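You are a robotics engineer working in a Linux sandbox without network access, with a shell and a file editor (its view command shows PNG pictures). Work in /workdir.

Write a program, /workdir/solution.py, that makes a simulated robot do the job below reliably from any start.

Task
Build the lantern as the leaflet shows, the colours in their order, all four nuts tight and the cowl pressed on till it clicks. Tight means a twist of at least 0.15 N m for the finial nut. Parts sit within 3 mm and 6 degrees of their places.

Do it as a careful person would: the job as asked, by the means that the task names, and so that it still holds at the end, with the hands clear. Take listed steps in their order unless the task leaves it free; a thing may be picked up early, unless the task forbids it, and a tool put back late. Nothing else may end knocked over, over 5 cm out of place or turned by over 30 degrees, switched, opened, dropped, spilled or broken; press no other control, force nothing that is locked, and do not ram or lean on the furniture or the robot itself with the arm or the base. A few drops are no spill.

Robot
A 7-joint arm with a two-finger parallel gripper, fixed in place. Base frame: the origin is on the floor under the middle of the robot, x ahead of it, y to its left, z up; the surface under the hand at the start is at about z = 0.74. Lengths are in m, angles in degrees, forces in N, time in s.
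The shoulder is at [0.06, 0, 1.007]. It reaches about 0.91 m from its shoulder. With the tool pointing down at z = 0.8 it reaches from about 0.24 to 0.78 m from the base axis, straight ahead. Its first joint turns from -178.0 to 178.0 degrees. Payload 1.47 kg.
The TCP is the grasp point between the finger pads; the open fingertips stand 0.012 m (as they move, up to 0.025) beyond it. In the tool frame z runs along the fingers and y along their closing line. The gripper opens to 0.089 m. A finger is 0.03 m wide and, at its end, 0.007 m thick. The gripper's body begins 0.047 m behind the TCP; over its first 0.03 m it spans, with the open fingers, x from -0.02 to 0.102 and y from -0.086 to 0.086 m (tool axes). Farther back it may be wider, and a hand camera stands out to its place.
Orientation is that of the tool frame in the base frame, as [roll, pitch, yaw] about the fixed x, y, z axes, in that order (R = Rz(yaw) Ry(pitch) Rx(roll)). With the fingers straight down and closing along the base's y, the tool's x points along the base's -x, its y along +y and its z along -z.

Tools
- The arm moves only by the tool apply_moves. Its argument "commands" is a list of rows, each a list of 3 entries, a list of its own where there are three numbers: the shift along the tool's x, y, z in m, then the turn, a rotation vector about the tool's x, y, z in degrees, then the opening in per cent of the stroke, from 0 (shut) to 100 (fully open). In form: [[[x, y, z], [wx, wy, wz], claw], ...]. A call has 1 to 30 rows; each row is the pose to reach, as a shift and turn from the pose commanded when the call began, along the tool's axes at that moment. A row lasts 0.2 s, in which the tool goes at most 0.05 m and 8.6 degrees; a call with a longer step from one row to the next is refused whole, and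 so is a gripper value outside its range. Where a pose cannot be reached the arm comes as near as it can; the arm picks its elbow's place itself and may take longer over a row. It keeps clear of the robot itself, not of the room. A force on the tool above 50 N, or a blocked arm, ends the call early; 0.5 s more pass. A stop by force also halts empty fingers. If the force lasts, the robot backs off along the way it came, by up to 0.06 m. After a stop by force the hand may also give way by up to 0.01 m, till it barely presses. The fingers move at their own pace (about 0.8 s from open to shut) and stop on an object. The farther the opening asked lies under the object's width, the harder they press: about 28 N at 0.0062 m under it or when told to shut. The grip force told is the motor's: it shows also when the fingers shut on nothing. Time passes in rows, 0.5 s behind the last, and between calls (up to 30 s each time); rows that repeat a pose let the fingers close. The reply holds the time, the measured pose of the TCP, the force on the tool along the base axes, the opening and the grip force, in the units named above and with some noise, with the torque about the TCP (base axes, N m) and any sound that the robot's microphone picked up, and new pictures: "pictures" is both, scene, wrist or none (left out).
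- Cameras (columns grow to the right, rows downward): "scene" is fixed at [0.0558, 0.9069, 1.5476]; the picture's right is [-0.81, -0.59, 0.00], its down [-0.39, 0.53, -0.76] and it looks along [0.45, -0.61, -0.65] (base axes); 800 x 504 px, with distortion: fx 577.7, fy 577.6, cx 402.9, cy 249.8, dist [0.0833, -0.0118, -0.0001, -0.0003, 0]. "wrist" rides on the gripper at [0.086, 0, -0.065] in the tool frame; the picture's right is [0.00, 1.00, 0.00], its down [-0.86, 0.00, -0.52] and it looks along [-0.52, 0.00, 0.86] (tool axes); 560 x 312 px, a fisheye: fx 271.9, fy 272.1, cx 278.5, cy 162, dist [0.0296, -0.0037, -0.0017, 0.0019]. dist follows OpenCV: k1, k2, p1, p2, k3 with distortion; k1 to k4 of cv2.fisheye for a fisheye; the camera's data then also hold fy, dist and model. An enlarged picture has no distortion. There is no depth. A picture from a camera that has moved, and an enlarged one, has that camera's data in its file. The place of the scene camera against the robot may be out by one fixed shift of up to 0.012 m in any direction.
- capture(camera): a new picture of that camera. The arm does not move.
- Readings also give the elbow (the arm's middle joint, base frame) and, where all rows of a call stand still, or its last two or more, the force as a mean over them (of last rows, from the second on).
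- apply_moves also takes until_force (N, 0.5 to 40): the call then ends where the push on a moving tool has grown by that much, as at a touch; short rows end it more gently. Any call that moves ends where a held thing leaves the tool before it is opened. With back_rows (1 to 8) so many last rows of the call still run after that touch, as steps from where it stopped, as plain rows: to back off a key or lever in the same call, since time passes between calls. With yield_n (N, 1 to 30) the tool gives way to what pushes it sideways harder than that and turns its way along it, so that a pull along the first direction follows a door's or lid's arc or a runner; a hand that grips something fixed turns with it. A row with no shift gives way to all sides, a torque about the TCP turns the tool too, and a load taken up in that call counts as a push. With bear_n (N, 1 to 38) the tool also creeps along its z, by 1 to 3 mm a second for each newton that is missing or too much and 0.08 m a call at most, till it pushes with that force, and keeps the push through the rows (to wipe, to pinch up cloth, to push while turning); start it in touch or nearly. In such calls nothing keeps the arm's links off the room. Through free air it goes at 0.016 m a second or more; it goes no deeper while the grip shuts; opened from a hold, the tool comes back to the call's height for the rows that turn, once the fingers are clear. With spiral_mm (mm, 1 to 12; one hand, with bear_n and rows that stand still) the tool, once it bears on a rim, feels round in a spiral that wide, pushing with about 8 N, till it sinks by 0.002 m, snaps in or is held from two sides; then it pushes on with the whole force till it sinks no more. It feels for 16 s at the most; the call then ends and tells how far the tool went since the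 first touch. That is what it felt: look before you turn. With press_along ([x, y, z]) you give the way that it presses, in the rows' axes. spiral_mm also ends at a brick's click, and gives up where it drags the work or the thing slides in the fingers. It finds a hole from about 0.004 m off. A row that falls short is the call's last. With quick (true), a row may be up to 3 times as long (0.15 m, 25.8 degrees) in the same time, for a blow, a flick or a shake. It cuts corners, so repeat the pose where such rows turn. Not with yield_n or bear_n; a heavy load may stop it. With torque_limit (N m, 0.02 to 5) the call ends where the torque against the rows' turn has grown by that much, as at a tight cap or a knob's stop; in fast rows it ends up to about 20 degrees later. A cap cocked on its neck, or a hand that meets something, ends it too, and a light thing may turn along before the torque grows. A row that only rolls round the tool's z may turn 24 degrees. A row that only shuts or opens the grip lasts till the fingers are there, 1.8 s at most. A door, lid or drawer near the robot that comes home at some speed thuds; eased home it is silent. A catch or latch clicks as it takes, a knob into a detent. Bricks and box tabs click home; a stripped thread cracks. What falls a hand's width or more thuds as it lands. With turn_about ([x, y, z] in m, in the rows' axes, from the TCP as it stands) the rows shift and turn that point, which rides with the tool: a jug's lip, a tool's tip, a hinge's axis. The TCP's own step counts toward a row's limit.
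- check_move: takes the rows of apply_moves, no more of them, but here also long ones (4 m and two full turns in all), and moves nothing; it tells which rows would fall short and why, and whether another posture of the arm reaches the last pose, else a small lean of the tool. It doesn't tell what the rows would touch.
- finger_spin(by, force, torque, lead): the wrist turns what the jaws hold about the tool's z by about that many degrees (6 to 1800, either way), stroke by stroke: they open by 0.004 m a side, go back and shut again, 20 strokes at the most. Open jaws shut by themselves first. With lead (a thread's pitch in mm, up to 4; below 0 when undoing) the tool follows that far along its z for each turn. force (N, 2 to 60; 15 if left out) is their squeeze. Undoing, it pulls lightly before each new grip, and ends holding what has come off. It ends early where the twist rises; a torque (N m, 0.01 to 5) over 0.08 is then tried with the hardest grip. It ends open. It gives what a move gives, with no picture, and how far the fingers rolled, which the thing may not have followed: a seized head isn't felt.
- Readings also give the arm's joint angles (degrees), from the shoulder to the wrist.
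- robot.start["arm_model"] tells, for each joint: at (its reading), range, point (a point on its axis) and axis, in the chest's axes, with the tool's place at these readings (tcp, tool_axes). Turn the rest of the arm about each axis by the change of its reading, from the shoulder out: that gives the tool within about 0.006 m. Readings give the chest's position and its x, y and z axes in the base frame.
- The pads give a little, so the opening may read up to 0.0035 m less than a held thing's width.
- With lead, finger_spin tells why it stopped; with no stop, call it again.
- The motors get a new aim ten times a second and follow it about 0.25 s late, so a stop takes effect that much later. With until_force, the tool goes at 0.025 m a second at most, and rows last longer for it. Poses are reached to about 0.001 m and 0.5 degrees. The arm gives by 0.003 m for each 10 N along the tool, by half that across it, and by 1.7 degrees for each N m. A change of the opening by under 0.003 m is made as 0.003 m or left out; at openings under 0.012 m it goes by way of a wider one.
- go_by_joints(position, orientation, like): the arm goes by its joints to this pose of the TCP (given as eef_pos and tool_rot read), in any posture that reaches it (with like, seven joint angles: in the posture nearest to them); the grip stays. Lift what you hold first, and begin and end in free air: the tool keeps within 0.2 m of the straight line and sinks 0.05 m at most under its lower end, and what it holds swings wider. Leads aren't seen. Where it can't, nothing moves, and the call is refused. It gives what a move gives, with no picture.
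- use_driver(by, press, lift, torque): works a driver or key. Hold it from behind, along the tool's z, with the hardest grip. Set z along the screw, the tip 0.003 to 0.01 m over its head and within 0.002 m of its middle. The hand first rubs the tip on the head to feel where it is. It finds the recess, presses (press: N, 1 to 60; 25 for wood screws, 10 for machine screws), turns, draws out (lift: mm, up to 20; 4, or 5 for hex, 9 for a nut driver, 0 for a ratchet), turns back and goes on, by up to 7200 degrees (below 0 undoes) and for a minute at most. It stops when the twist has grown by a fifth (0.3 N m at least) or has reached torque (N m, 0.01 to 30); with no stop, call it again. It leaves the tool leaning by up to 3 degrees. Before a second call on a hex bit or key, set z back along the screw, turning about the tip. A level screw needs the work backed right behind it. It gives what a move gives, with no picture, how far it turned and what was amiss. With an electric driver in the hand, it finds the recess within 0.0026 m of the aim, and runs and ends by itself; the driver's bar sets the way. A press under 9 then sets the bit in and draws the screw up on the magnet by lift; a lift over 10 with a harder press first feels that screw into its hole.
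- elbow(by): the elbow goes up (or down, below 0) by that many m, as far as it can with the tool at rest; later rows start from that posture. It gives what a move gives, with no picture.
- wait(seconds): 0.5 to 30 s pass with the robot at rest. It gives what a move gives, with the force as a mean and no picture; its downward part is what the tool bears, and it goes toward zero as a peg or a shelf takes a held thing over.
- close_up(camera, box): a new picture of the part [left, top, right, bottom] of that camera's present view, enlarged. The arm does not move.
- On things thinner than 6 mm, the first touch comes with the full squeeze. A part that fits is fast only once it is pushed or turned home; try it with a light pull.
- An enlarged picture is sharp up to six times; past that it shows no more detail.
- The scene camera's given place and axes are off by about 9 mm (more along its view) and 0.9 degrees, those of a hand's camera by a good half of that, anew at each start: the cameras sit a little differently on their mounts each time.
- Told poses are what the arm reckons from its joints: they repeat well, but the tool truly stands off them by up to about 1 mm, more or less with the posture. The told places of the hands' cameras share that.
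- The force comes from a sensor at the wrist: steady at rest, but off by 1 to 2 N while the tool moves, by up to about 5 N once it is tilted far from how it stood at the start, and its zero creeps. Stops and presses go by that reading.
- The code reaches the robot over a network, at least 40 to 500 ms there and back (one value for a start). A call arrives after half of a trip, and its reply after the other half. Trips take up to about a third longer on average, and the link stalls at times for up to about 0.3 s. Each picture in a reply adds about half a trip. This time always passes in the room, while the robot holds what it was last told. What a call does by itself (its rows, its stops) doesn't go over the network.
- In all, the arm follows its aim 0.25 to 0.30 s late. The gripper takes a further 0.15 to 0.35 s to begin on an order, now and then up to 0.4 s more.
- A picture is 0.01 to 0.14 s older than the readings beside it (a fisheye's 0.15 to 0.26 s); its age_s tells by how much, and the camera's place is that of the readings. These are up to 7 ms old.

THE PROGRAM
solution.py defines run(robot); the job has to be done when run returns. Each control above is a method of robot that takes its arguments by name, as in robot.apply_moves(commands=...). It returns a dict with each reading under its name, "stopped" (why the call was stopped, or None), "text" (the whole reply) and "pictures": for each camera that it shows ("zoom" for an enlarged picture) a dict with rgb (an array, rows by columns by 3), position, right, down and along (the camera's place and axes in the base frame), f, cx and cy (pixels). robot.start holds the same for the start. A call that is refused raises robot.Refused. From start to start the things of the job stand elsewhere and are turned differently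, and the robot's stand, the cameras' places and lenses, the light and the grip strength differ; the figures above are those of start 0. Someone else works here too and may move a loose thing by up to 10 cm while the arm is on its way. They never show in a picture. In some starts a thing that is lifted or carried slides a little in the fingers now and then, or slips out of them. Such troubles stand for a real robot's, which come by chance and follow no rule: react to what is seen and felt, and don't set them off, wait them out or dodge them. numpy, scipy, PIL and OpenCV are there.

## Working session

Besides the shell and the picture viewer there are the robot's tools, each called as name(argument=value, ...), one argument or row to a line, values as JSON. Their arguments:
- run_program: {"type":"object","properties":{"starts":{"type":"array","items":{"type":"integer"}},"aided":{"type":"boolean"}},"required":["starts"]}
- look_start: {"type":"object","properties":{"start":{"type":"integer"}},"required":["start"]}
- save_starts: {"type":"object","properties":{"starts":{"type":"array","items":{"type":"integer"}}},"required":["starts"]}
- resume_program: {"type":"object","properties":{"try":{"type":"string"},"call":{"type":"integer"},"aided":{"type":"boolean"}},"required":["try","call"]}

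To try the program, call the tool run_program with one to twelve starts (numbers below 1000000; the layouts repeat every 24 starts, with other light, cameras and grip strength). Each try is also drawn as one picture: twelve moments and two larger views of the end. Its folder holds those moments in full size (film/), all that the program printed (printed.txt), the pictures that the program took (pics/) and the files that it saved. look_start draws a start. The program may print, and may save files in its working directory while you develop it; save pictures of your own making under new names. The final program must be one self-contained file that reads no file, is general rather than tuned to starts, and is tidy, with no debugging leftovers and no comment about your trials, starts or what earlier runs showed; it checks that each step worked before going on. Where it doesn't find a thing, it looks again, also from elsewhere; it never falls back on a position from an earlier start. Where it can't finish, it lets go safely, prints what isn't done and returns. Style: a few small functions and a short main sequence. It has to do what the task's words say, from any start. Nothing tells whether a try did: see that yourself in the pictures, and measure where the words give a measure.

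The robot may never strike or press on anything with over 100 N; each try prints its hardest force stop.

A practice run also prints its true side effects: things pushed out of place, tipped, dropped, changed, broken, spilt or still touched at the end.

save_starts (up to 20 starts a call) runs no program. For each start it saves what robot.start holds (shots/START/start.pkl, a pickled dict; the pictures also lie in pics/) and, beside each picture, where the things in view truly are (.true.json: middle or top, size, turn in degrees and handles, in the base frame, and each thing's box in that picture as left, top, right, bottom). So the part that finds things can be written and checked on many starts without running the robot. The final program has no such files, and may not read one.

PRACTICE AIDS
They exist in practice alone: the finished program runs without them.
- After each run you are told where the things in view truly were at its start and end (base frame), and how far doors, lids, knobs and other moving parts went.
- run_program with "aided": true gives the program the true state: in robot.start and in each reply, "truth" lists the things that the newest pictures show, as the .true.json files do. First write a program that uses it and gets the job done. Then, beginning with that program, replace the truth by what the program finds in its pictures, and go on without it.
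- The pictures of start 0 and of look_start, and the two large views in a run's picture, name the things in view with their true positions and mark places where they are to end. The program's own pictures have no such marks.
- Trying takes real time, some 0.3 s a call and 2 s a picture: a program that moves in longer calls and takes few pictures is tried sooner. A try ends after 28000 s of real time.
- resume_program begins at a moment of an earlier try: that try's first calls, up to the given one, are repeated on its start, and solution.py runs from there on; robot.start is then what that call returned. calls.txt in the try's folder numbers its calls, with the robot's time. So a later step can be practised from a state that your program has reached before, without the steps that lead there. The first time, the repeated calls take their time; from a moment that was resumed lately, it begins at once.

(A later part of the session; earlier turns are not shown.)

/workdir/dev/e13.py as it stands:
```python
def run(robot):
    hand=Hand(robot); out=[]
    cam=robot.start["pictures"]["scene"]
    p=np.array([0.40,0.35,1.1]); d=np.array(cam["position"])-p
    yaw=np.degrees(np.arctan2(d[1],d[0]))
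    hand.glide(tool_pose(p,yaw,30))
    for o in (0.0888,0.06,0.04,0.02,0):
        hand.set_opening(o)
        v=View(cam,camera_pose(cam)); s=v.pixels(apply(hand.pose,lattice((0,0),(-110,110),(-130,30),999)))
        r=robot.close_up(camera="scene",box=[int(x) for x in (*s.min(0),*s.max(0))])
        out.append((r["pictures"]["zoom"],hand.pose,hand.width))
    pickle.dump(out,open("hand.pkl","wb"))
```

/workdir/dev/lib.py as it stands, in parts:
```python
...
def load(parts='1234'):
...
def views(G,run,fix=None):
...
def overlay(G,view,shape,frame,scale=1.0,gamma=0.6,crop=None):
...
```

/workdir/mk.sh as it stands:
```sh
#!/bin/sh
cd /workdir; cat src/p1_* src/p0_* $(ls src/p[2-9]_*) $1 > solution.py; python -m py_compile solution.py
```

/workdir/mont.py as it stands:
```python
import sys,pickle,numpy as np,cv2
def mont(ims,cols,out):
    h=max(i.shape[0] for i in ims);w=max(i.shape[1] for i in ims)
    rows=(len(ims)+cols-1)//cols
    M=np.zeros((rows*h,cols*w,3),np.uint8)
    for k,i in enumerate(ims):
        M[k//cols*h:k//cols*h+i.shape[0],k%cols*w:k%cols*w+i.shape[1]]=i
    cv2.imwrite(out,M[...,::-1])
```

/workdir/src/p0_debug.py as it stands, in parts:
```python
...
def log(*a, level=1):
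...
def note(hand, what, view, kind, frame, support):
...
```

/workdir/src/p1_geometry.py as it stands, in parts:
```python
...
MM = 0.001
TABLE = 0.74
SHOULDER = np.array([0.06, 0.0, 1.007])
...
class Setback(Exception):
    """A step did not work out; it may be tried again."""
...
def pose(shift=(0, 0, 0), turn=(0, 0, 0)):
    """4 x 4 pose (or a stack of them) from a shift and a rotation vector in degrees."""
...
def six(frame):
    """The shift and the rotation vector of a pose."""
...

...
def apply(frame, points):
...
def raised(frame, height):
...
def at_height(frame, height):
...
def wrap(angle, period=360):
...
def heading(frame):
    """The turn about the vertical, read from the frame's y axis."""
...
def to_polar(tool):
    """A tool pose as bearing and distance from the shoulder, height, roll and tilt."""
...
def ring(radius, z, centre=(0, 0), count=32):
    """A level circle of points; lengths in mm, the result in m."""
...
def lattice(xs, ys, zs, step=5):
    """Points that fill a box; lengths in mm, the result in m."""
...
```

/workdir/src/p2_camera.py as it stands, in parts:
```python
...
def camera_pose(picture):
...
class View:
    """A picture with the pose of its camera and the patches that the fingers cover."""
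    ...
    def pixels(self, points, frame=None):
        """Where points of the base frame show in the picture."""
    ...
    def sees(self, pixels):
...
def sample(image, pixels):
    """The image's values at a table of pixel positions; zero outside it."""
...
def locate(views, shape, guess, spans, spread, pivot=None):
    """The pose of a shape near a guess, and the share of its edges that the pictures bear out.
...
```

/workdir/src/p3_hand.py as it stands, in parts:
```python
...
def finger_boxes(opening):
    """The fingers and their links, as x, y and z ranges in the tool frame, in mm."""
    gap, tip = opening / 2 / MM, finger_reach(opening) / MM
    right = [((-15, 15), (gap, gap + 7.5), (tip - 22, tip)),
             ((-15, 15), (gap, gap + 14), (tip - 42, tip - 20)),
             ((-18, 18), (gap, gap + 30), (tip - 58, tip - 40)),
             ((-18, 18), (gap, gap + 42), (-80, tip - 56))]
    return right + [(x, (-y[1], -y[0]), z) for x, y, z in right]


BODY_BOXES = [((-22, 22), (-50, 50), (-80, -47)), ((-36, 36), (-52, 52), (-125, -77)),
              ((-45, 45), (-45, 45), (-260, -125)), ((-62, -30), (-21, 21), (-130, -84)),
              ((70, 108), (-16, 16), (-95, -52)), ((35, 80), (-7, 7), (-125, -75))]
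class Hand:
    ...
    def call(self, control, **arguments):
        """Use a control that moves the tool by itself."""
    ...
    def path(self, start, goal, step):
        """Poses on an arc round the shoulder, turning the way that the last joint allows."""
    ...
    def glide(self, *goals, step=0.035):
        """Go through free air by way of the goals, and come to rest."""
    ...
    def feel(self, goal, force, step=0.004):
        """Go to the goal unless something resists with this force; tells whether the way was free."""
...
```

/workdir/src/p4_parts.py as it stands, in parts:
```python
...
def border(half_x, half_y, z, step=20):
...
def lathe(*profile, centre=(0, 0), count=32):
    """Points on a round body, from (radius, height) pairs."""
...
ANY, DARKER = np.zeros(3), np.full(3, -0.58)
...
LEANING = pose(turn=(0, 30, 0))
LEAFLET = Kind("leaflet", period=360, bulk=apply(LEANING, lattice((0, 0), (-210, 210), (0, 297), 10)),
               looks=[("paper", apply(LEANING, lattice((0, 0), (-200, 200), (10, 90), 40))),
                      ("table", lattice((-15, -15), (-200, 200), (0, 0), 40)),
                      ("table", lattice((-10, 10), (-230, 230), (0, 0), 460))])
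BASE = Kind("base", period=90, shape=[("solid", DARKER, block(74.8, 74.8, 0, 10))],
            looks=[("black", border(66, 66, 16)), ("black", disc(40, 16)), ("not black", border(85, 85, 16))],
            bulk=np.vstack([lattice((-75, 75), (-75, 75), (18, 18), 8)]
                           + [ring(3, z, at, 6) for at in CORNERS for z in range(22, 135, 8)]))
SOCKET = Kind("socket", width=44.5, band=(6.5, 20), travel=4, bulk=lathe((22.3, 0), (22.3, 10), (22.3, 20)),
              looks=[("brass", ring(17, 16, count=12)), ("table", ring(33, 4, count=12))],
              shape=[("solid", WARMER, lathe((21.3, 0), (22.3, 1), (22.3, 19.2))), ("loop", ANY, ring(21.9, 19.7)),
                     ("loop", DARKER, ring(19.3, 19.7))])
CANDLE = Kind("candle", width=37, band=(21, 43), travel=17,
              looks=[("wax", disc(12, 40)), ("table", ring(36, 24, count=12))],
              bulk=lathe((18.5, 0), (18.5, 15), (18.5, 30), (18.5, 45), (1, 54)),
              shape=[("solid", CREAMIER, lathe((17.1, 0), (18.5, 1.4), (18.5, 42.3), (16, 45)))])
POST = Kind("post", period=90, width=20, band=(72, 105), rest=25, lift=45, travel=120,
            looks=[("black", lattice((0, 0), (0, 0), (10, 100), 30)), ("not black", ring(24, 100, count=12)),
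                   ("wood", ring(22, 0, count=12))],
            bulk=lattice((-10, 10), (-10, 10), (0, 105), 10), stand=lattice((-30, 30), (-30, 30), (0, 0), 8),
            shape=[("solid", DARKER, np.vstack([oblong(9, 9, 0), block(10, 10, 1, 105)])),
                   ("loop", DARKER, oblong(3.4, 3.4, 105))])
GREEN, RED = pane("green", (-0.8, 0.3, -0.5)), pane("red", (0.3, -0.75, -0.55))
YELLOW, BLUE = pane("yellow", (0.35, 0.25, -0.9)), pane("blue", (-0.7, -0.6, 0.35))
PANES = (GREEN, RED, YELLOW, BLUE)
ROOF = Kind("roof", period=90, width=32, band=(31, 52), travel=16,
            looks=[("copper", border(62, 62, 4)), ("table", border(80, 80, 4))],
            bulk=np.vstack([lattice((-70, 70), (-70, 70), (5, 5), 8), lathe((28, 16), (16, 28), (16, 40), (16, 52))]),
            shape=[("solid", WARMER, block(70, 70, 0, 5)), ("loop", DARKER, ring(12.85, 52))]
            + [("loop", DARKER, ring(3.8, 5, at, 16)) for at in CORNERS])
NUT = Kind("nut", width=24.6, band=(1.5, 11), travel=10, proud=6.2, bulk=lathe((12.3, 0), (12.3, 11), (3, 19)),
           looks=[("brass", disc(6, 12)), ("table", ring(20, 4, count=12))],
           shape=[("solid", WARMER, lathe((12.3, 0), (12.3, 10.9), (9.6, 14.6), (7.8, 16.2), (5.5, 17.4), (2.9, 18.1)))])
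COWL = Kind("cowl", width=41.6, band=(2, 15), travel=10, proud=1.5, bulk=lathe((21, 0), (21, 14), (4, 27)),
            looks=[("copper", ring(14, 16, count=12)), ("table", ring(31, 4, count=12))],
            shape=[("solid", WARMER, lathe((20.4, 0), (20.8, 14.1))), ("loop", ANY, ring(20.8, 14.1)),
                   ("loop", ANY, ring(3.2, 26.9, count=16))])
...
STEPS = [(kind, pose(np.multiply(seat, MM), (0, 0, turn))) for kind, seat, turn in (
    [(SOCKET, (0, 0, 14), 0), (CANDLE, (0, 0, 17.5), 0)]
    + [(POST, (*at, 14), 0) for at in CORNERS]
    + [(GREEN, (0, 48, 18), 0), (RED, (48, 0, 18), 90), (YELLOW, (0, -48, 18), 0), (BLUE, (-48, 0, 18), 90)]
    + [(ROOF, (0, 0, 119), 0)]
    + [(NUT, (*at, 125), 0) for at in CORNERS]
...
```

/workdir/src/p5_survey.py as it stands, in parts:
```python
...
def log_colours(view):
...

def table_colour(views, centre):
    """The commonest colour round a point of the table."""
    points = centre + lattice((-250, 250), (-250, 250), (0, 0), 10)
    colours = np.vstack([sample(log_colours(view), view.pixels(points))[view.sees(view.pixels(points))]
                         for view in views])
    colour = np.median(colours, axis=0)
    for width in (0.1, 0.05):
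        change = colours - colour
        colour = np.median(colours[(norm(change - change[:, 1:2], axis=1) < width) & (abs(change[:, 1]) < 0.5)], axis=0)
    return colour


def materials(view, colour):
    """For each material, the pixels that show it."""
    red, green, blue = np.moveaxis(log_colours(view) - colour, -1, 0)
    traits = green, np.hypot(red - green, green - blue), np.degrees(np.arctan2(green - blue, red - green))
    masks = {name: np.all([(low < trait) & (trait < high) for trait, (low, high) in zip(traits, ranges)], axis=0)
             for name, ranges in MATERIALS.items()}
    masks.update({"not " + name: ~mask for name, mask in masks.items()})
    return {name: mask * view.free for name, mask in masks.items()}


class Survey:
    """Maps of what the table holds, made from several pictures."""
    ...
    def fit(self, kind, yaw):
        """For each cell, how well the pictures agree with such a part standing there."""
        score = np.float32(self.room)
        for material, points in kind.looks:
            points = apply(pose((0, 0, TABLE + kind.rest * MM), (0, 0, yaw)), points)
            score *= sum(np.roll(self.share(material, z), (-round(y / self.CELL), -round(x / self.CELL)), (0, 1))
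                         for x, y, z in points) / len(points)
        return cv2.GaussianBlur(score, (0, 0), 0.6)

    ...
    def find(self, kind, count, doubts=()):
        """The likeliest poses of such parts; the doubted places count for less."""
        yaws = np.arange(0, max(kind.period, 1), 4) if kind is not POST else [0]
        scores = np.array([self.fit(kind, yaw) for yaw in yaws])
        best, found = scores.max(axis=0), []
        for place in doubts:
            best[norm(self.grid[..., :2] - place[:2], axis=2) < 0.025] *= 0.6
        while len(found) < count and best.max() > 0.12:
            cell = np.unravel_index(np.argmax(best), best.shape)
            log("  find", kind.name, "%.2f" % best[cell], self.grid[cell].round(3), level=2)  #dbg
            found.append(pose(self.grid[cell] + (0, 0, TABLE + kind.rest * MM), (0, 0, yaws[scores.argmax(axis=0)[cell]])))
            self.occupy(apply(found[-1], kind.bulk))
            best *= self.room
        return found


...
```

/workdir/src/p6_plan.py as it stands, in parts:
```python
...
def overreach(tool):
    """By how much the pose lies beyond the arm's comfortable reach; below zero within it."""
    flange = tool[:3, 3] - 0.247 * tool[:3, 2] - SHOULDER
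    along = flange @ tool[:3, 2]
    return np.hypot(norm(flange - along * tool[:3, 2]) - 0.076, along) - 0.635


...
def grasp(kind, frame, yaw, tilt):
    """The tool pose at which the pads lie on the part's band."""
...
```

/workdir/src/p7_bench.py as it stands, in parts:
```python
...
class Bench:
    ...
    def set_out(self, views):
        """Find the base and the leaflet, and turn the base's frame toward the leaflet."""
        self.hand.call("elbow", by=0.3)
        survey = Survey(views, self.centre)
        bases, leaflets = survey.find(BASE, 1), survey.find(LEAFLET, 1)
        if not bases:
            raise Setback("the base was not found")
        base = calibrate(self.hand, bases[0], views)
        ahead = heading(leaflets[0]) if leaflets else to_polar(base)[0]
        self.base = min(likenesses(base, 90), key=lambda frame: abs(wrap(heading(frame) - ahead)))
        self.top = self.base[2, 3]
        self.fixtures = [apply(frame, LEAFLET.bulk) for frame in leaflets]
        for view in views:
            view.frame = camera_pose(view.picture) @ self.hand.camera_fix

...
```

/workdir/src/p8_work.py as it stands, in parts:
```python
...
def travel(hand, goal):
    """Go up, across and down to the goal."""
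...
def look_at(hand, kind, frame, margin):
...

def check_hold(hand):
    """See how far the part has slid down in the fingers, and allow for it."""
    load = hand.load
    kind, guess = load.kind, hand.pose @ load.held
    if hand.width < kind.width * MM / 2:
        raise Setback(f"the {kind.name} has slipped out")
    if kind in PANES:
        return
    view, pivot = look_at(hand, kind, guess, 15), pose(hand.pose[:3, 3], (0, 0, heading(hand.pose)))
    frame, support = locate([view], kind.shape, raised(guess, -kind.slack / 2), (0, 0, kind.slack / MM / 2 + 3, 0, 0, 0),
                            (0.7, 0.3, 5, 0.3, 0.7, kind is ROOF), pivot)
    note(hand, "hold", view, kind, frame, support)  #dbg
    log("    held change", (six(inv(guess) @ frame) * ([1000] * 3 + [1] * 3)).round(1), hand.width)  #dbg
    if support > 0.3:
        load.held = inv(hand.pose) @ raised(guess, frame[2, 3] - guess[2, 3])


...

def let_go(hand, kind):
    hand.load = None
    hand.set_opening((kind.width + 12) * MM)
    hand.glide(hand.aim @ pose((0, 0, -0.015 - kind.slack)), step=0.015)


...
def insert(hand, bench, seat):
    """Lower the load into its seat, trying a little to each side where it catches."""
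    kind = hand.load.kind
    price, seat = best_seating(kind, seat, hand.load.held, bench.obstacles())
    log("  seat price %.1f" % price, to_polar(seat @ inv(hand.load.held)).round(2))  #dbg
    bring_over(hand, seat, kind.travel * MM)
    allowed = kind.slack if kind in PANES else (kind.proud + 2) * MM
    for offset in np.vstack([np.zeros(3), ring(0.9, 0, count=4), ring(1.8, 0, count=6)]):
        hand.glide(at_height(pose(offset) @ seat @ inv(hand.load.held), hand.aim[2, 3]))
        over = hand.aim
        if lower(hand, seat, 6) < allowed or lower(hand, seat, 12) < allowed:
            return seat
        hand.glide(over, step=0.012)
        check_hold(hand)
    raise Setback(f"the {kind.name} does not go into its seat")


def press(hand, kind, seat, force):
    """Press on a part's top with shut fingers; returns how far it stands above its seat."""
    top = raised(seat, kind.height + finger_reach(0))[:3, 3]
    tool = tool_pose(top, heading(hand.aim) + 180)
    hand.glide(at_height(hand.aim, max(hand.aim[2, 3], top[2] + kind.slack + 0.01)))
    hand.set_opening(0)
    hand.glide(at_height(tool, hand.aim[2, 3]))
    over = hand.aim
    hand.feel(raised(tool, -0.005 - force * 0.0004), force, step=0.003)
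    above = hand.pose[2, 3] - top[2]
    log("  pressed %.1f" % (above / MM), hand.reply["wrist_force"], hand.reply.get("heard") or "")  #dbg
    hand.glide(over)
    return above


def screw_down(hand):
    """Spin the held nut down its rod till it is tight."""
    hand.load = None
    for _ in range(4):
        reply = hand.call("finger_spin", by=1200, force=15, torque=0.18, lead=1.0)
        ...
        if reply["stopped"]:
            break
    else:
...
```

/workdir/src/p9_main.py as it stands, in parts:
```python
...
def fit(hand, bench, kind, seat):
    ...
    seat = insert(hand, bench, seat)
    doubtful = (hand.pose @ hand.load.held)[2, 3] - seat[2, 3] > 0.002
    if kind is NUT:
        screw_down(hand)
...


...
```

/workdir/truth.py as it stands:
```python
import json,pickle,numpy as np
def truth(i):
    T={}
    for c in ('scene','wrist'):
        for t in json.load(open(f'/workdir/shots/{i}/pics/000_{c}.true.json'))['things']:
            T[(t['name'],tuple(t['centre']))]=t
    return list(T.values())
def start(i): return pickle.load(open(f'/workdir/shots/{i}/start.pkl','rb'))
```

run_program(
  starts=[0],
  aided=true,
)

```text
start 0: the program ran to its end; ended at 11 s after 11 calls; force stops 0; side effects: none; picture: runs/025_start0/film.png
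truly, at the start (base frame, m): candle socket middle [0.415, 0.31, 0.75], turned -162.0 degrees; votive candle middle [0.429, -0.065, 0.767], turned 36.0 degrees; corner post middle [0.768, 0.061, 0.818], turned -87.0 degrees; blue pane middle [0.599, 0.33, 0.802], turned -81.0 degrees; corner post middle [0.771, 0.001, 0.818], turned -87.0 degrees; yellow pane middle [0.5, 0.315, 0.802], turned -81.0 degrees; corner post middle [0.773, -0.058, 0.818], turned -87.0 degrees; red pane middle [0.648, 0.338, 0.802], turned -81.0 degrees; corner post middle [0.776, -0.118, 0.818], turned -87.0 degrees; green pane middle [0.549, 0.323, 0.802], turned -81.0 degrees; lantern roof middle [0.577, 0.546, 0.766], turned -149.0 degrees; finial nut middle [0.364, 0.156, 0.749], turned 130.0 degrees; finial nut middle [0.372, -0.181, 0.749], turned -75.0 degrees; finial nut middle [0.586, -0.024, 0.749], turned 74.0 degrees; finial nut middle [0.512, -0.026, 0.749], turned -81.0 degrees; chimney cowl middle [0.421, 0.126, 0.753], turned -85.0 degrees
truly, at the end (base frame, m): candle socket middle [0.415, 0.31, 0.75], turned -162.0 degrees; votive candle middle [0.429, -0.065, 0.767], turned 36.0 degrees; corner post middle [0.768, 0.061, 0.818], turned -87.0 degrees; blue pane middle [0.599, 0.33, 0.802], turned -81.0 degrees; corner post middle [0.771, 0.001, 0.818], turned -87.0 degrees; yellow pane middle [0.5, 0.315, 0.802], turned -81.0 degrees; corner post middle [0.773, -0.058, 0.818], turned -87.0 degrees; red pane middle [0.648, 0.338, 0.802], turned -81.0 degrees; corner post middle [0.776, -0.118, 0.818], turned -87.0 degrees; green pane middle [0.549, 0.323, 0.802], turned -81.0 degrees; lantern roof middle [0.577, 0.546, 0.766], turned -149.0 degrees; finial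 nut middle [0.364, 0.156, 0.749], turned 130.0 degrees; finial nut middle [0.372, -0.181, 0.749], turned -75.0 degrees; finial nut middle [0.586, -0.024, 0.749], turned 74.0 degrees; finial nut middle [0.512, -0.026, 0.749], turned -81.0 degrees; chimney cowl middle [0.421, 0.126, 0.753], turned -85.0 degrees
```

```bash
cd /workdir && python - <<'E'
import sys; sys.path.insert(0,'dev')
from lib import *
G=load('123456'); globals().update(G)
ims=[]
for pic,P,w in pickle.load(open('runs/025_start0/hand.pkl','rb')):
    v=View(pic,camera_pose(pic))
    ys,zs=np.meshgrid(np.arange(-110,110,.5),np.arange(-150,40,.5))
    pts=np.dstack([0*ys,ys,zs])*MM
    im=sample(v.rgb,v.pixels(apply(P,pts))).copy(); im=(255*(im/255.)**.6).astype(np.uint8)
    for x,y,z in finger_boxes(w)+BODY_BOXES[:3]:
        cv2.rectangle(im,(int(2*(y[0]+110)),int(2*(z[0]+150))),(int(2*(y[1]+110)),int(2*(z[1]+150))),(255,0,0),1)
    ims.append(im)
mont(ims,3,'v/m1.png')
print(sorted(set(t['name'] for t in truth(0))))
print(open('shots/0/pics/000_scene.true.json').read()[-900:])
E
```

```text
['blue pane', 'candle socket', 'chimney cowl', 'corner post', 'finial nut', 'green pane', 'lantern roof', 'red pane', 'votive candle', 'yellow pane']
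, 0.777]], "box": [222, 354, 327, 434]}, {"name": "finial nut", "centre": [0.364, 0.156, 0.749], "size": [0.025, 0.025, 0.019], "yaw": 130.0, "tilt": 0, "foot_top_z": [0.74, 0.759], "box": [494, 299, 508, 313]}, {"name": "finial nut", "centre": [0.372, -0.181, 0.749], "size": [0.025, 0.025, 0.019], "yaw": -75.0, "tilt": 0, "foot_top_z": [0.74, 0.759], "box": [563, 212, 576, 223]}, {"name": "finial nut", "centre": [0.586, -0.024, 0.749], "size": [0.025, 0.025, 0.019], "yaw": 74.0, "tilt": 0, "foot_top_z": [0.74, 0.759], "box": [448, 213, 457, 224]}, {"name": "finial nut", "centre": [0.512, -0.026, 0.749], "size": [0.025, 0.025, 0.019], "yaw": -81.0, "tilt": 0, "foot_top_z": [0.74, 0.759], "box": [476, 224, 488, 236]}, {"name": "chimney cowl", "centre": [0.421, 0.126, 0.753], "size": [0.042, 0.042, 0.027], "yaw": -85.0, "tilt": 0, "foot_top_z": [0.74, 0.767], "box": [473, 275, 494, 295]}]}
```

View /workdir/v/m1.png

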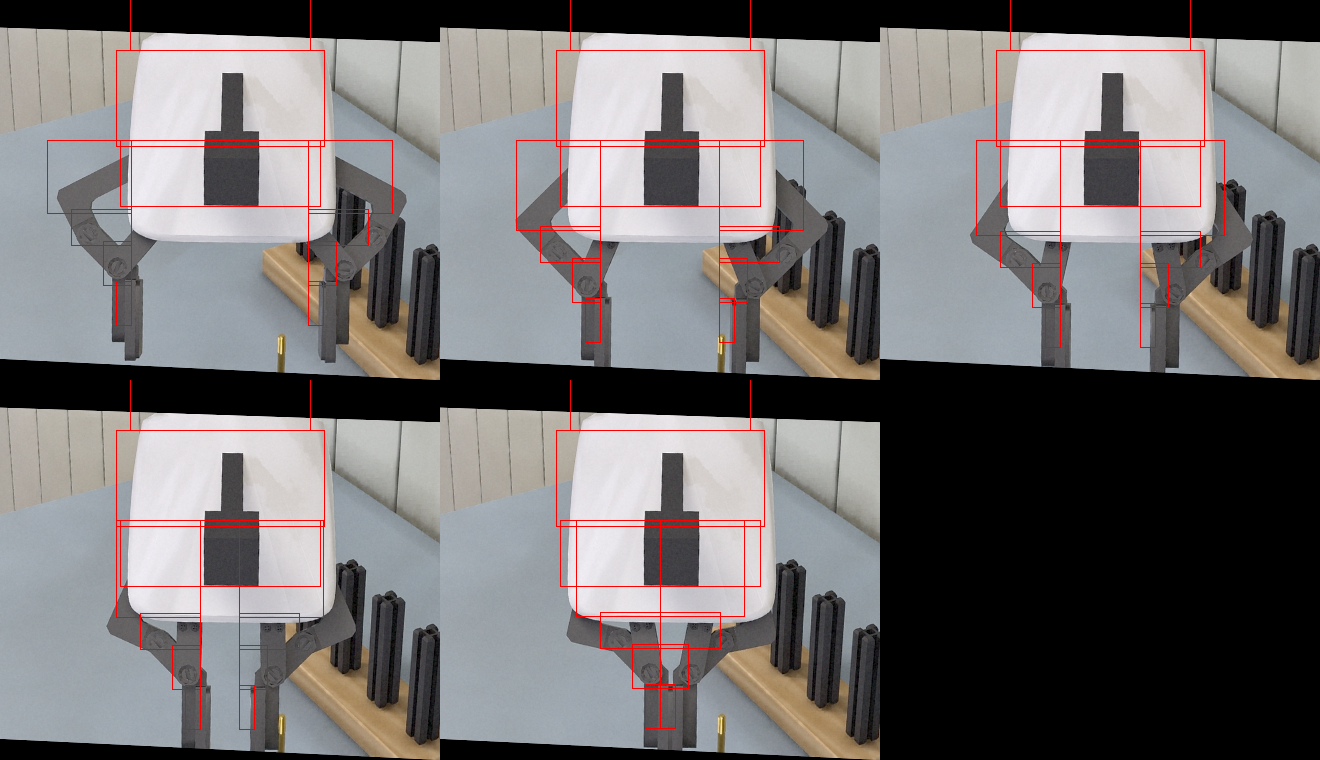

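```bash
cd /workdir && cat > dev/ed.py <<'E'
def sub(f,a,b):
    f='/workdir/src/'+[x for x in __import__('os').listdir('/workdir/src') if x.startswith(f)][0]
    s=open(f).read(); assert s.count(a)==1,(f,s.count(a),a); open(f,'w').write(s.replace(a,b))
def between(f,a,b,new):
    f='/workdir/src/'+[x for x in __import__('os').listdir('/workdir/src') if x.startswith(f)][0]
    s=open(f).read(); i=s.index(a); j=s.index(b,i) if b else len(s); open(f,'w').write(s[:i]+new+s[j:])
E
python - <<'E'
import sys; sys.path.insert(0,'dev')
from ed import *
between('p3','    right = [((-15, 15), (gap, gap + 7.5)','    return right +','''    right = [((-15, 15), (gap, gap + 7.5), (tip - 28, tip)),
             ((-15, 15), (gap, gap + 19), (tip - 48, tip - 26)),
             ((-18, 18), (gap, gap + 33), (tip - 60, tip - 42)),
             ((-18, 18), (gap, 0.8 * gap + 55), (-95, tip - 52))]
''')
sub('p4','''            bulk=np.vstack([lattice((-70, 70), (-70, 70), (5, 5), 8), lathe((28, 16), (16, 28), (16, 40), (16, 52))]),''',
'''            bulk=np.vstack([lattice((-70, 70), (-70, 70), (6, 6), 8), lathe((28, 16), (16, 28), (16, 40), (16, 52))]
                           + [border(70, 70, z, 10) for z in range(-100, 0, 10)]),''')
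sub('p6','along) - 0.635','along) - 0.622')
between('p5','def table_colour','def materials','''def table_colour(views, centre):
    """The commonest colour in the arm's working range toward the centre."""
    points = apply(pose((SHOULDER[0], 0, TABLE), (0, 0, to_polar(pose(centre))[0])), lattice((380, 700), (-300, 300), (0, 0), 25))
    colours = np.vstack([sample(log_colours(view), view.pixels(points))[view.sees(view.pixels(points))]
                         for view in views])
    red, green, blue = colours.T
    traits = np.c_[red - green, blue - green, green / 8]
    alike = norm(traits[:, None] - traits, axis=2) < 0.05
    return np.median(colours[alike[np.argmax(alike.sum(axis=1))]], axis=0)


''')
E
cat > dev/s8.py <<'E'
from lib import *
G=load('1234567'); globals().update(G)
names={'candle socket':SOCKET,'votive candle':CANDLE,'corner post':POST,'lantern roof':ROOF,'finial nut':NUT,'chimney cowl':COWL,**{k.name:k for k in (GREEN,RED,YELLOW,BLUE)}}
for run in sys.argv[1:]:
    s=int(run.split('start')[1]); st=start(s%24)
    camera=camera_pose(st["pictures"]["scene"]); centre = camera[:3, 3] + camera[:3, 2] * (TABLE - camera[2, 3]) / camera[2, 2]
    V=views(G,run); fix=V[-1].rec['fix']; V=views(G,run,fix)[:8]
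    S=Survey(V,centre); out=[]; sc=[]; G['log']=lambda *a,**k: sc.append(float(a[2]))
    for k in [BASE,LEAFLET]+sorted(names.values(),key=lambda kind: (not kind.rest, -kind.width, kind.name)):
        T=[t for t in truth(s%24) if names.get(t['name']) is k]; c=4 if k in (POST,NUT) else 1
        sc.clear(); F=S.find(k,c)
        d=[int(min([norm(f[:2,3]-t['centre'][:2]) for t in T] or [0])*1000) for f in F]
        out.append(k.name[:4]+' '+' '.join('%.2f'%a+('/%d!!'%e if e>8 else '') for a,e in zip(sc,d)) + (' %s %d'%(F[0][:2,3].round(2),heading(F[0])) if k in (BASE,LEAFLET) and F else ''))
    print(s,centre[:2].round(2),(S.colour-S.colour[1]).round(2)[::2],' | '.join(out))
E
cd dev; python s8.py 024_start5 024_start2 024_start4 024_start9 016_start0 012_start6 010_start21 010_start18
```

```text
5 [0.5  0.36] [-0.06  0.03] base 0.80 [0.55 0.3 ] 0 | leaf 0.73 [0.75 0.5 ] -15 | post 0.62 0.61 0.59 0.56 | blue 0.57 | gree 0.48 | red  0.49 | yell 0.63 | sock 0.81 | cowl 0.80 | cand 0.61 | roof 0.85 | nut 0.84 0.80 0.76 0.73
2 [0.63 0.24] [-0.06  0.05] base 0.80 [0.55 0.2 ] 0 | leaf 0.67 [ 0.97 -0.12] 0 | post 0.58 0.53 0.51 0.48 | blue 0.57 | gree 0.53 | red  0.51 | yell 0.54 | sock 0.74 | cowl 0.66 | cand 0.71 | roof 0.72 | nut 0.83 0.83 0.65 0.65
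4 [0.58 0.09] [-0.08  0.03] base 0.84 [0.6 0.1] 0 | leaf 0.87 [0.84 0.25] 8 | post 0.64 0.49 0.46 0.46 | blue 0.43 | gree 0.40 | red  0.51 | yell 0.72 | sock 0.61 | cowl 0.80 | cand 0.94 | roof 0.80 | nut 0.87 0.81 0.78 0.77
9 [0.54 0.02] [-0.04  0.01] base 0.75 [0.55 0.16] 0 | leaf 0.84 [0.75 0.34] 8 | post 0.58 0.55 0.53 0.50 | blue 0.53 | gree 0.54 | red  0.51/9!! | yell 0.60 | sock 0.66 | cowl 0.74 | cand 0.76 | roof 0.63 | nut 0.90 0.86 0.68 0.57
0 [0.61 0.15] [-0.09  0.06] base 0.85 [0.55 0.15] 0 | leaf 0.66 [ 1.   -0.26] 0 | post 0.65 0.64 0.64 0.63 | blue 0.55 | gree 0.62 | red  0.54 | yell 0.54 | sock 0.76 | cowl 0.81 | cand 0.84 | roof 0.76 | nut 0.87 0.87 0.82 0.79
6 [0.68 0.15] [ 0.01 -0.03] base 0.72 [0.5 0.1] 0 | leaf 0.77 [0.7  0.45] 8 | post 0.53 0.50 0.49 0.46 | blue 0.52 | gree 0.39 | red  0.42 | yell 0.72 | sock 0.68 | cowl 0.71 | cand 0.85 | roof 0.78 | nut 0.75 0.74 0.73 0.57
21 [0.18 0.56] [-0.01  0.  ] base 0.82 [0.2 0.5] 0 | leaf 0.77 [-0.08  0.74] 92 | post 0.61 0.52 0.52 0.52 | blue 0.60 | gree 0.62 | red  0.53 | yell 0.72 | sock 0.59 | cowl 0.88 | cand 0.91 | roof 0.84 | nut 0.79 0.77 0.74 0.51
18 [0.61 0.26] [-0.03  0.01] base 0.79 [0.55 0.2 ] 0 | leaf 0.71 [0.8 0.4] 0 | post 0.62 0.57 0.55 0.50 | blue 0.51 | gree 0.55 | red  0.48 | yell 0.57 | sock 0.79 | cowl 0.85 | cand 0.91 | roof 0.76 | nut 0.79 0.60 0.59 0.55
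```

```bash
cd /workdir && python - <<'E'
import sys; sys.path.insert(0,'dev')
from ed import *
sub('p4','''("table", lattice((-10, 10), (-230, 230), (0, 0), 460))])''','''("table", lattice((20, 40), (-235, 235), (0, 0), 470))])''')
sub('p5','''        score = np.float32(self.room)
''','''        score = np.float32(self.room | (kind is LEAFLET))
''')
sub('p5','''            best *= self.room
''','''            best *= self.room
''')
E
cd dev; python s8.py 024_start5 024_start2 024_start4 024_start9 016_start0 012_start6 010_start21 010_start18 009_start1 009_start3 008_start13 008_start16 | cut -d'|' -f1,2
```

```text
5 [0.5  0.36] [-0.06  0.03] base 0.80 [0.55 0.3 ] 0 | leaf 0.65 [0.76 0.52] -19 
2 [0.63 0.24] [-0.06  0.05] base 0.80 [0.55 0.2 ] 0 | leaf 0.67 [ 0.97 -0.11] 0 
4 [0.58 0.09] [-0.08  0.03] base 0.84 [0.6 0.1] 0 | leaf 0.78 [0.83 0.26] 8 
9 [0.54 0.02] [-0.04  0.01] base 0.75 [0.55 0.16] 0 | leaf 0.68 [0.75 0.34] 8 
0 [0.61 0.15] [-0.09  0.06] base 0.85 [0.55 0.15] 0 | leaf 0.66 [ 0.97 -0.22] 0 
6 [0.68 0.15] [ 0.01 -0.03] base 0.72 [0.5 0.1] 0 | leaf 0.63 [0.69 0.46] 8 
21 [0.18 0.56] [-0.01  0.  ] base 0.82 [0.2 0.5] 0 | leaf 0.60 [-0.08  0.74] 92 
18 [0.61 0.26] [-0.03  0.01] base 0.79 [0.55 0.2 ] 0 | leaf 0.58 [0.8 0.4] 0 
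1 [0.52 0.27] [-0.06  0.02] base 0.72 [0.5  0.29] 0 | leaf 0.67 [0.71 0.45] 8 
3 [0.46 0.18] [-0.02 -0.01] base 0.79 [0.51 0.14] 0 | leaf 0.76 [0.74 0.3 ] 4 
13 [0.49 0.25] [-0.08  0.02] base 0.81 [0.5 0.2] 0 | leaf 0.68 [0.75 0.45] 4 
16 [0.59 0.15] [-0.09  0.06] base 0.85 [0.55 0.1 ] 0 | leaf 0.55 [ 0.97 -0.31] 0 
```

```bash
cd /workdir && python - <<'E'
import sys; sys.path.insert(0,'dev')
from ed import *
sub('p4','''looks=[("paper", apply(LEANING, lattice((0, 0), (-200, 200), (10, 90), 40))),''','''looks=[("paper", apply(LEANING, lattice((0, 0), (-200, 200), (8, 8), 20))),''')
E
cd dev; python s8.py 024_start5 024_start2 024_start4 024_start9 016_start0 012_start6 010_start21 010_start18 009_start1 009_start3 008_start13 008_start16 | cut -d'|' -f1,2
```

```text
5 [0.5  0.36] [-0.06  0.03] base 0.80 [0.55 0.3 ] 0 | leaf 0.70 [0.75 0.51] -19 
2 [0.63 0.24] [-0.06  0.05] base 0.80 [0.55 0.2 ] 0 | leaf 0.42 [0.81 0.46] 4 
4 [0.58 0.09] [-0.08  0.03] base 0.84 [0.6 0.1] 0 | leaf 0.87 [0.83 0.26] 8 
9 [0.54 0.02] [-0.04  0.01] base 0.75 [0.55 0.16] 0 | leaf 0.76 [0.75 0.34] 8 
0 [0.61 0.15] [-0.09  0.06] base 0.85 [0.55 0.15] 0 | leaf 0.41 [0.76 0.5 ] -12 
6 [0.68 0.15] [ 0.01 -0.03] base 0.72 [0.5 0.1] 0 | leaf 0.70 [0.7  0.46] 8 
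21 [0.18 0.56] [-0.01  0.  ] base 0.82 [0.2 0.5] 0 | leaf 0.67 [-0.09  0.74] 92 
18 [0.61 0.26] [-0.03  0.01] base 0.79 [0.55 0.2 ] 0 | leaf 0.62 [0.8  0.41] 0 
1 [0.52 0.27] [-0.06  0.02] base 0.72 [0.5  0.29] 0 | leaf 0.69 [0.72 0.44] 4 
3 [0.46 0.18] [-0.02 -0.01] base 0.79 [0.51 0.14] 0 | leaf 0.83 [0.74 0.3 ] 4 
13 [0.49 0.25] [-0.08  0.02] base 0.81 [0.5 0.2] 0 | leaf 0.64 [0.75 0.45] 4 
16 [0.59 0.15] [-0.09  0.06] base 0.85 [0.55 0.1 ] 0 | leaf 0.54 [0.78 0.37] 4 
```

```bash
cd /workdir/dev && cat > sh2.py <<'E'
from lib import *
G=load('123456'); globals().update(G)
K={k.name:k for k,_ in STEPS}; ims=[]
what,name=sys.argv[1:3]; size=int(sys.argv[3])
for run in sys.argv[4:]:
    for i,v in enumerate(views(G,run)):
        for w,n,f,s in v.rec['fits']:
            if w==what and name in n:
                im=np.ascontiguousarray(overlay(G,v,K[n].shape,f,size,crop=60)); cv2.putText(im,'%s #%d %.2f'%(run[4:],i,s),(3,14),0,.5,(255,255,0),1); ims.append(im)
mont(ims,min(len(ims),1400//size),'/workdir/v/m1.png')
E
python sh2.py hold candle 280 024_start5 024_start2 024_start4 024_start9 016_start0; grep -h -A1 "hold" ../runs/024_*/log1.txt | grep -v "^--" | paste - - | awk '{print $1,$2,$0}' | sed 's/.*sup/sup/' | awk '{s=$2; if (s<0.35) print}' | cut -c1-140
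```

```text
sup 0.18 t 118 err [  1.3  -0.6 -25.9] tilt 0	    held change [  1.    0.6 -26.2   0.3  -0.5  -0. ] 0.0368
sup 0.14 t 501 err [ 0.1 -0.5  0.2] tilt 0	    held change [-0.1 -0.   0.7 -0.   0.  -0. ] 0.0248
sup 0.12 t 716 err [-0.  -0.8  0.5] tilt 0	    held change [-0.1  0.1  0.6  0.   0.  -0. ] 0.0248
sup 0.02 t 107 err [  0.1  -0.3 -15.9] tilt 0	    held change [  0.   -0.3 -16.3  -0.1  -0.   -0. ] 0.0368
sup 0.11 t 455 err [ 0.1 -0.6 -0.3] tilt 0	    held change [-0.1 -0.  -0.4 -0.   0.  -0. ] 0.0248
sup 0.26 t 666 err [-0.1 -0.3  0.5] tilt 0	    held change [-0.1 -0.2  0.3 -0.1  0.  -0. ] 0.0244
sup 0.26 t 872 err [-0.2 -0.2  0.2] tilt 0	    held change [-0.2 -0.2  0.2 -0.1  0.1  0. ] 0.0244
sup 0.20 t 1082 err [ 0.4 -0.5  0.9] tilt 0	    held change [-0.3  0.1  0.4  0.   0.1 -0. ] 0.0244
sup 0.25 t 153 err [  0.4   0.2 -26. ] tilt 1	    held change [  0.7   0.6 -26.2   0.3  -0.2   0. ] 0.0365
sup 0.17 t 105 err [  1.6   0.8 -27.5] tilt 0	    held change [  1.4   0.3 -27.5   0.1  -0.6  -0. ] 0.037
sup 0.30 t 497 err [-1.1  0.6 -0.6] tilt 0	    held change [ 0. -0. -1. -0. -0. -0.] 0.0244
sup 0.06 t 524 err [ -0.2  -0.7 -11.7] tilt 0	    held change [  0.1  -0.1 -11.9  -0.   -0.    0. ] 0.0244
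sup 0.14 t 734 err [ 0.2 -0.5  1. ] tilt 0	    held change [ 0.   0.   0.8  0.  -0.  -0. ] 0.0241
```

View /workdir/v/m1.png

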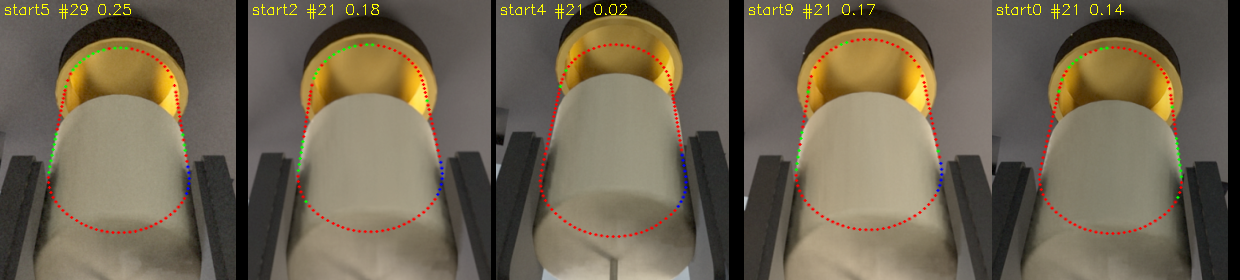

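```bash
cd /workdir/dev && cat > s9.py <<'E'
from lib import *
from collections import defaultdict
G=load('123456'); globals().update(G)
K={k.name:k for k,_ in STEPS}; R=defaultdict(list)
for run in sys.argv[1:]:
    for i,v in enumerate(views(G,run)):
        for w,n,f,s in v.rec['fits']:
            if w=='hold' and 'pane' not in n and 'truth' in v.rec:
                kind=K[n]; t=v.rec['truth']
                true=at_height(f,t['centre'][2]-t['size'][2]/2)
                if n=='candle' or s<0.1: true[:2,3]=t['centre'][:2]
                pivot=pose(v.tool[:3,3],(0,0,heading(v.tool)))
                for slid in (0,0.8):
                    guess=raised(true,slid*kind.slack)
                    shape=[(a,ANY,c) for a,_,c in kind.shape]
                    fr,sup=locate([v],shape,raised(guess,-kind.slack/2),(0,0,kind.slack/MM/2+3,0,0,0),(0.7,0.3,5,0.3,0.7,kind is ROOF),pivot)
                    R[n].append('%.0f/%.2f'%((fr[2,3]-true[2,3])*1000,sup))
for n in R: print(n,' '.join(R[n]))
E
python s9.py 024_start5 024_start2 024_start4 024_start9 016_start0 012_start6
```

```text
socket 0/0.61 0/0.59 0/0.41 0/0.45 0/0.61 0/0.60 1/0.62 1/0.61 1/0.57 1/0.61 -0/0.67 0/0.64 -0/0.55 0/0.58
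candle 0/0.67 0/0.63 0/0.65 0/0.68 -0/0.73 0/0.60 -0/0.69 -0/0.68 0/0.66 1/0.67 -0/0.60 -0/0.59 -25/0.13 -1/0.56
post -1/0.63 -1/0.63 -1/0.69 -0/0.76 -1/0.50 -1/0.56 -0/0.58 -0/0.72 -1/0.66 -1/0.64 -1/0.59 -1/0.56 -1/0.71 -1/0.68 -2/0.70 -5/0.46 -1/0.65 -0/0.62 -1/0.64 -1/0.63 -5/0.48 -1/0.67 -2/0.49 -1/0.67 -0/0.59 0/0.61 -0/0.63 -0/0.62 -1/0.66 -1/0.67 -1/0.72 -0/0.69 -1/0.64 -1/0.69 0/0.73 -1/0.64 -1/0.60 -1/0.61 -3/0.69 -0/0.69 -1/0.68 -1/0.73 -1/0.63 -1/0.61 -1/0.74 -1/0.76 -1/0.69 -1/0.69 -0/0.75 -0/0.71 -1/0.73 -1/0.69 -2/0.71 -1/0.69 -1/0.72 -1/0.67
roof -0/0.66 -0/0.65 0/0.73 0/0.69 0/0.68 0/0.71 -0/0.79 0/0.78 -1/0.73 -0/0.72 0/0.68 0/0.67
nut 1/0.29 1/0.36 1/0.49 1/0.56 0/0.40 1/0.28 1/0.44 1/0.39 -0/0.18 0/0.26 0/0.29 0/0.40 -0/0.32 1/0.27 1/0.26 1/0.24 0/0.53 1/0.63 2/0.40 2/0.40 1/0.45 2/0.42 2/0.36 2/0.43
cowl 0/0.64 0/0.56 0/0.61 0/0.60
```

```bash
cd /workdir && python - <<'E'
import sys; sys.path.insert(0,'dev')
from ed import *
sub('p4','(9.6, 14.6), (7.8, 16.2), (5.5, 17.4), (2.9, 18.1)','(9.7, 14.9), (7.9, 16.6), (5.6, 17.8), (2.9, 18.6)')
sub('p7','''        ahead = heading(leaflets[0]) if leaflets else to_polar(base)[0]
''','''        ahead = to_polar(base)[0]
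        if leaflets and abs(wrap(heading(leaflets[0]) - ahead)) < 70:
            ahead = heading(leaflets[0])
''')
between('p8','def check_hold','def let_go','''def check_grip(hand):
    if hand.width < hand.load.kind.width * MM / 2:
        raise Setback(f"the {hand.load.kind.name} has slipped out")


def check_slide(hand):
    """See how far the part has slid down in the fingers, and allow for it."""
    load = hand.load
    kind, guess = load.kind, hand.pose @ load.held
    view, pivot = look_at(hand, kind, guess, 15), pose(hand.pose[:3, 3], (0, 0, heading(hand.pose)))
    shape = [(style, ANY, corners) for style, _, corners in kind.shape]
    frame, support = locate([view], shape, raised(guess, -kind.slack / 2), (0, 0, kind.slack / MM / 2 + 3, 0, 0, 0),
                            (0.7, 0.3, 5, 0.3, 0.7, kind is ROOF), pivot)
    note(hand, "hold", view, kind, frame, support)  #dbg
    log("    held change", (six(inv(guess) @ frame) * ([1000] * 3 + [1] * 3)).round(1), hand.width)  #dbg
    if support > 0.22:
        load.held = inv(hand.pose) @ raised(guess, frame[2, 3] - guess[2, 3])


def bring_over(hand, frame, entry):
    """Carry the load to just above where it will first touch."""
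    load = hand.load
    travel(hand, raised(frame, entry + load.kind.slack + 0.003) @ inv(load.held))
    check_grip(hand)


def load_above(hand, frame):
    return (hand.pose @ hand.load.held)[2, 3] - frame[2, 3]


def lower(hand, frame, force):
    """Lower the load till it bears; returns how far it stays above the frame."""
    hand.feel(raised(hand.aim, -load_above(hand, frame) - 0.012), force)
    log("  down", force, (six(inv(frame) @ hand.pose @ hand.load.held) * ([1000] * 3 + [1] * 3)).round(1), hand.reply["wrist_force"], hand.reply["torque"], hand.reply.get("heard") or "")  #dbg
    check_grip(hand)
    return load_above(hand, frame)


''')
between('p8','    allowed = kind.slack if','def press','''    allowed, height = kind.slack if kind in PANES else (kind.proud + 2) * MM, hand.aim[2, 3]
    for offset in np.vstack([np.zeros((2, 3)), ring(0.9, 0, count=4), ring(1.8, 0, count=6)]):
        hand.glide(at_height(pose(offset) @ seat @ inv(hand.load.held), height))
        if lower(hand, seat, 6) < allowed or lower(hand, seat, 12) < allowed:
            return seat
        hand.glide(at_height(hand.aim, height), step=0.012)
        if kind not in PANES:
            check_slide(hand)
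    raise Setback(f"the {kind.name} does not go into its seat")


''')
between('p8','def screw_down',None,'''def screw_down(hand, seat):
    """Spin the held nut down its rod till it is tight."""
    hand.load, turned = None, 0
    for by in (360, 900, 720, 540, 540, 540):
        reply = hand.call("finger_spin", by=by, force=15, torque=0.18, lead=1.0)
        log("  spin", reply.get("fingers rolled"), reply.get("strokes"), reply["stopped"], reply.get("heard") or "", "t %.0f" % reply["t"])  #dbg
        hand.opening, turned = hand.width, turned + reply["fingers rolled"]
        if reply["stopped"]:
            break
        hand.glide(grasp(NUT, raised(seat, max(NUT.proud - turned / 360, 0.5) * MM), heading(hand.aim) + 180, 0))
    else:
        raise Setback("the nut does not tighten")
    reply = hand.call("finger_spin", by=40, force=60, torque=0.24)
    log("  spin", reply.get("fingers rolled"), reply.get("strokes"), reply["stopped"], reply.get("heard") or "", "t %.0f" % reply["t"])  #dbg
''')
sub('p9','screw_down(hand)','screw_down(hand, seat)')
sub('p9','''doubtful = (hand.pose @ hand.load.held)[2, 3] - seat[2, 3] > 0.002''','''doubtful = load_above(hand, seat) > 0.002''')
E
./mk.sh
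```

```text
(no output)
```

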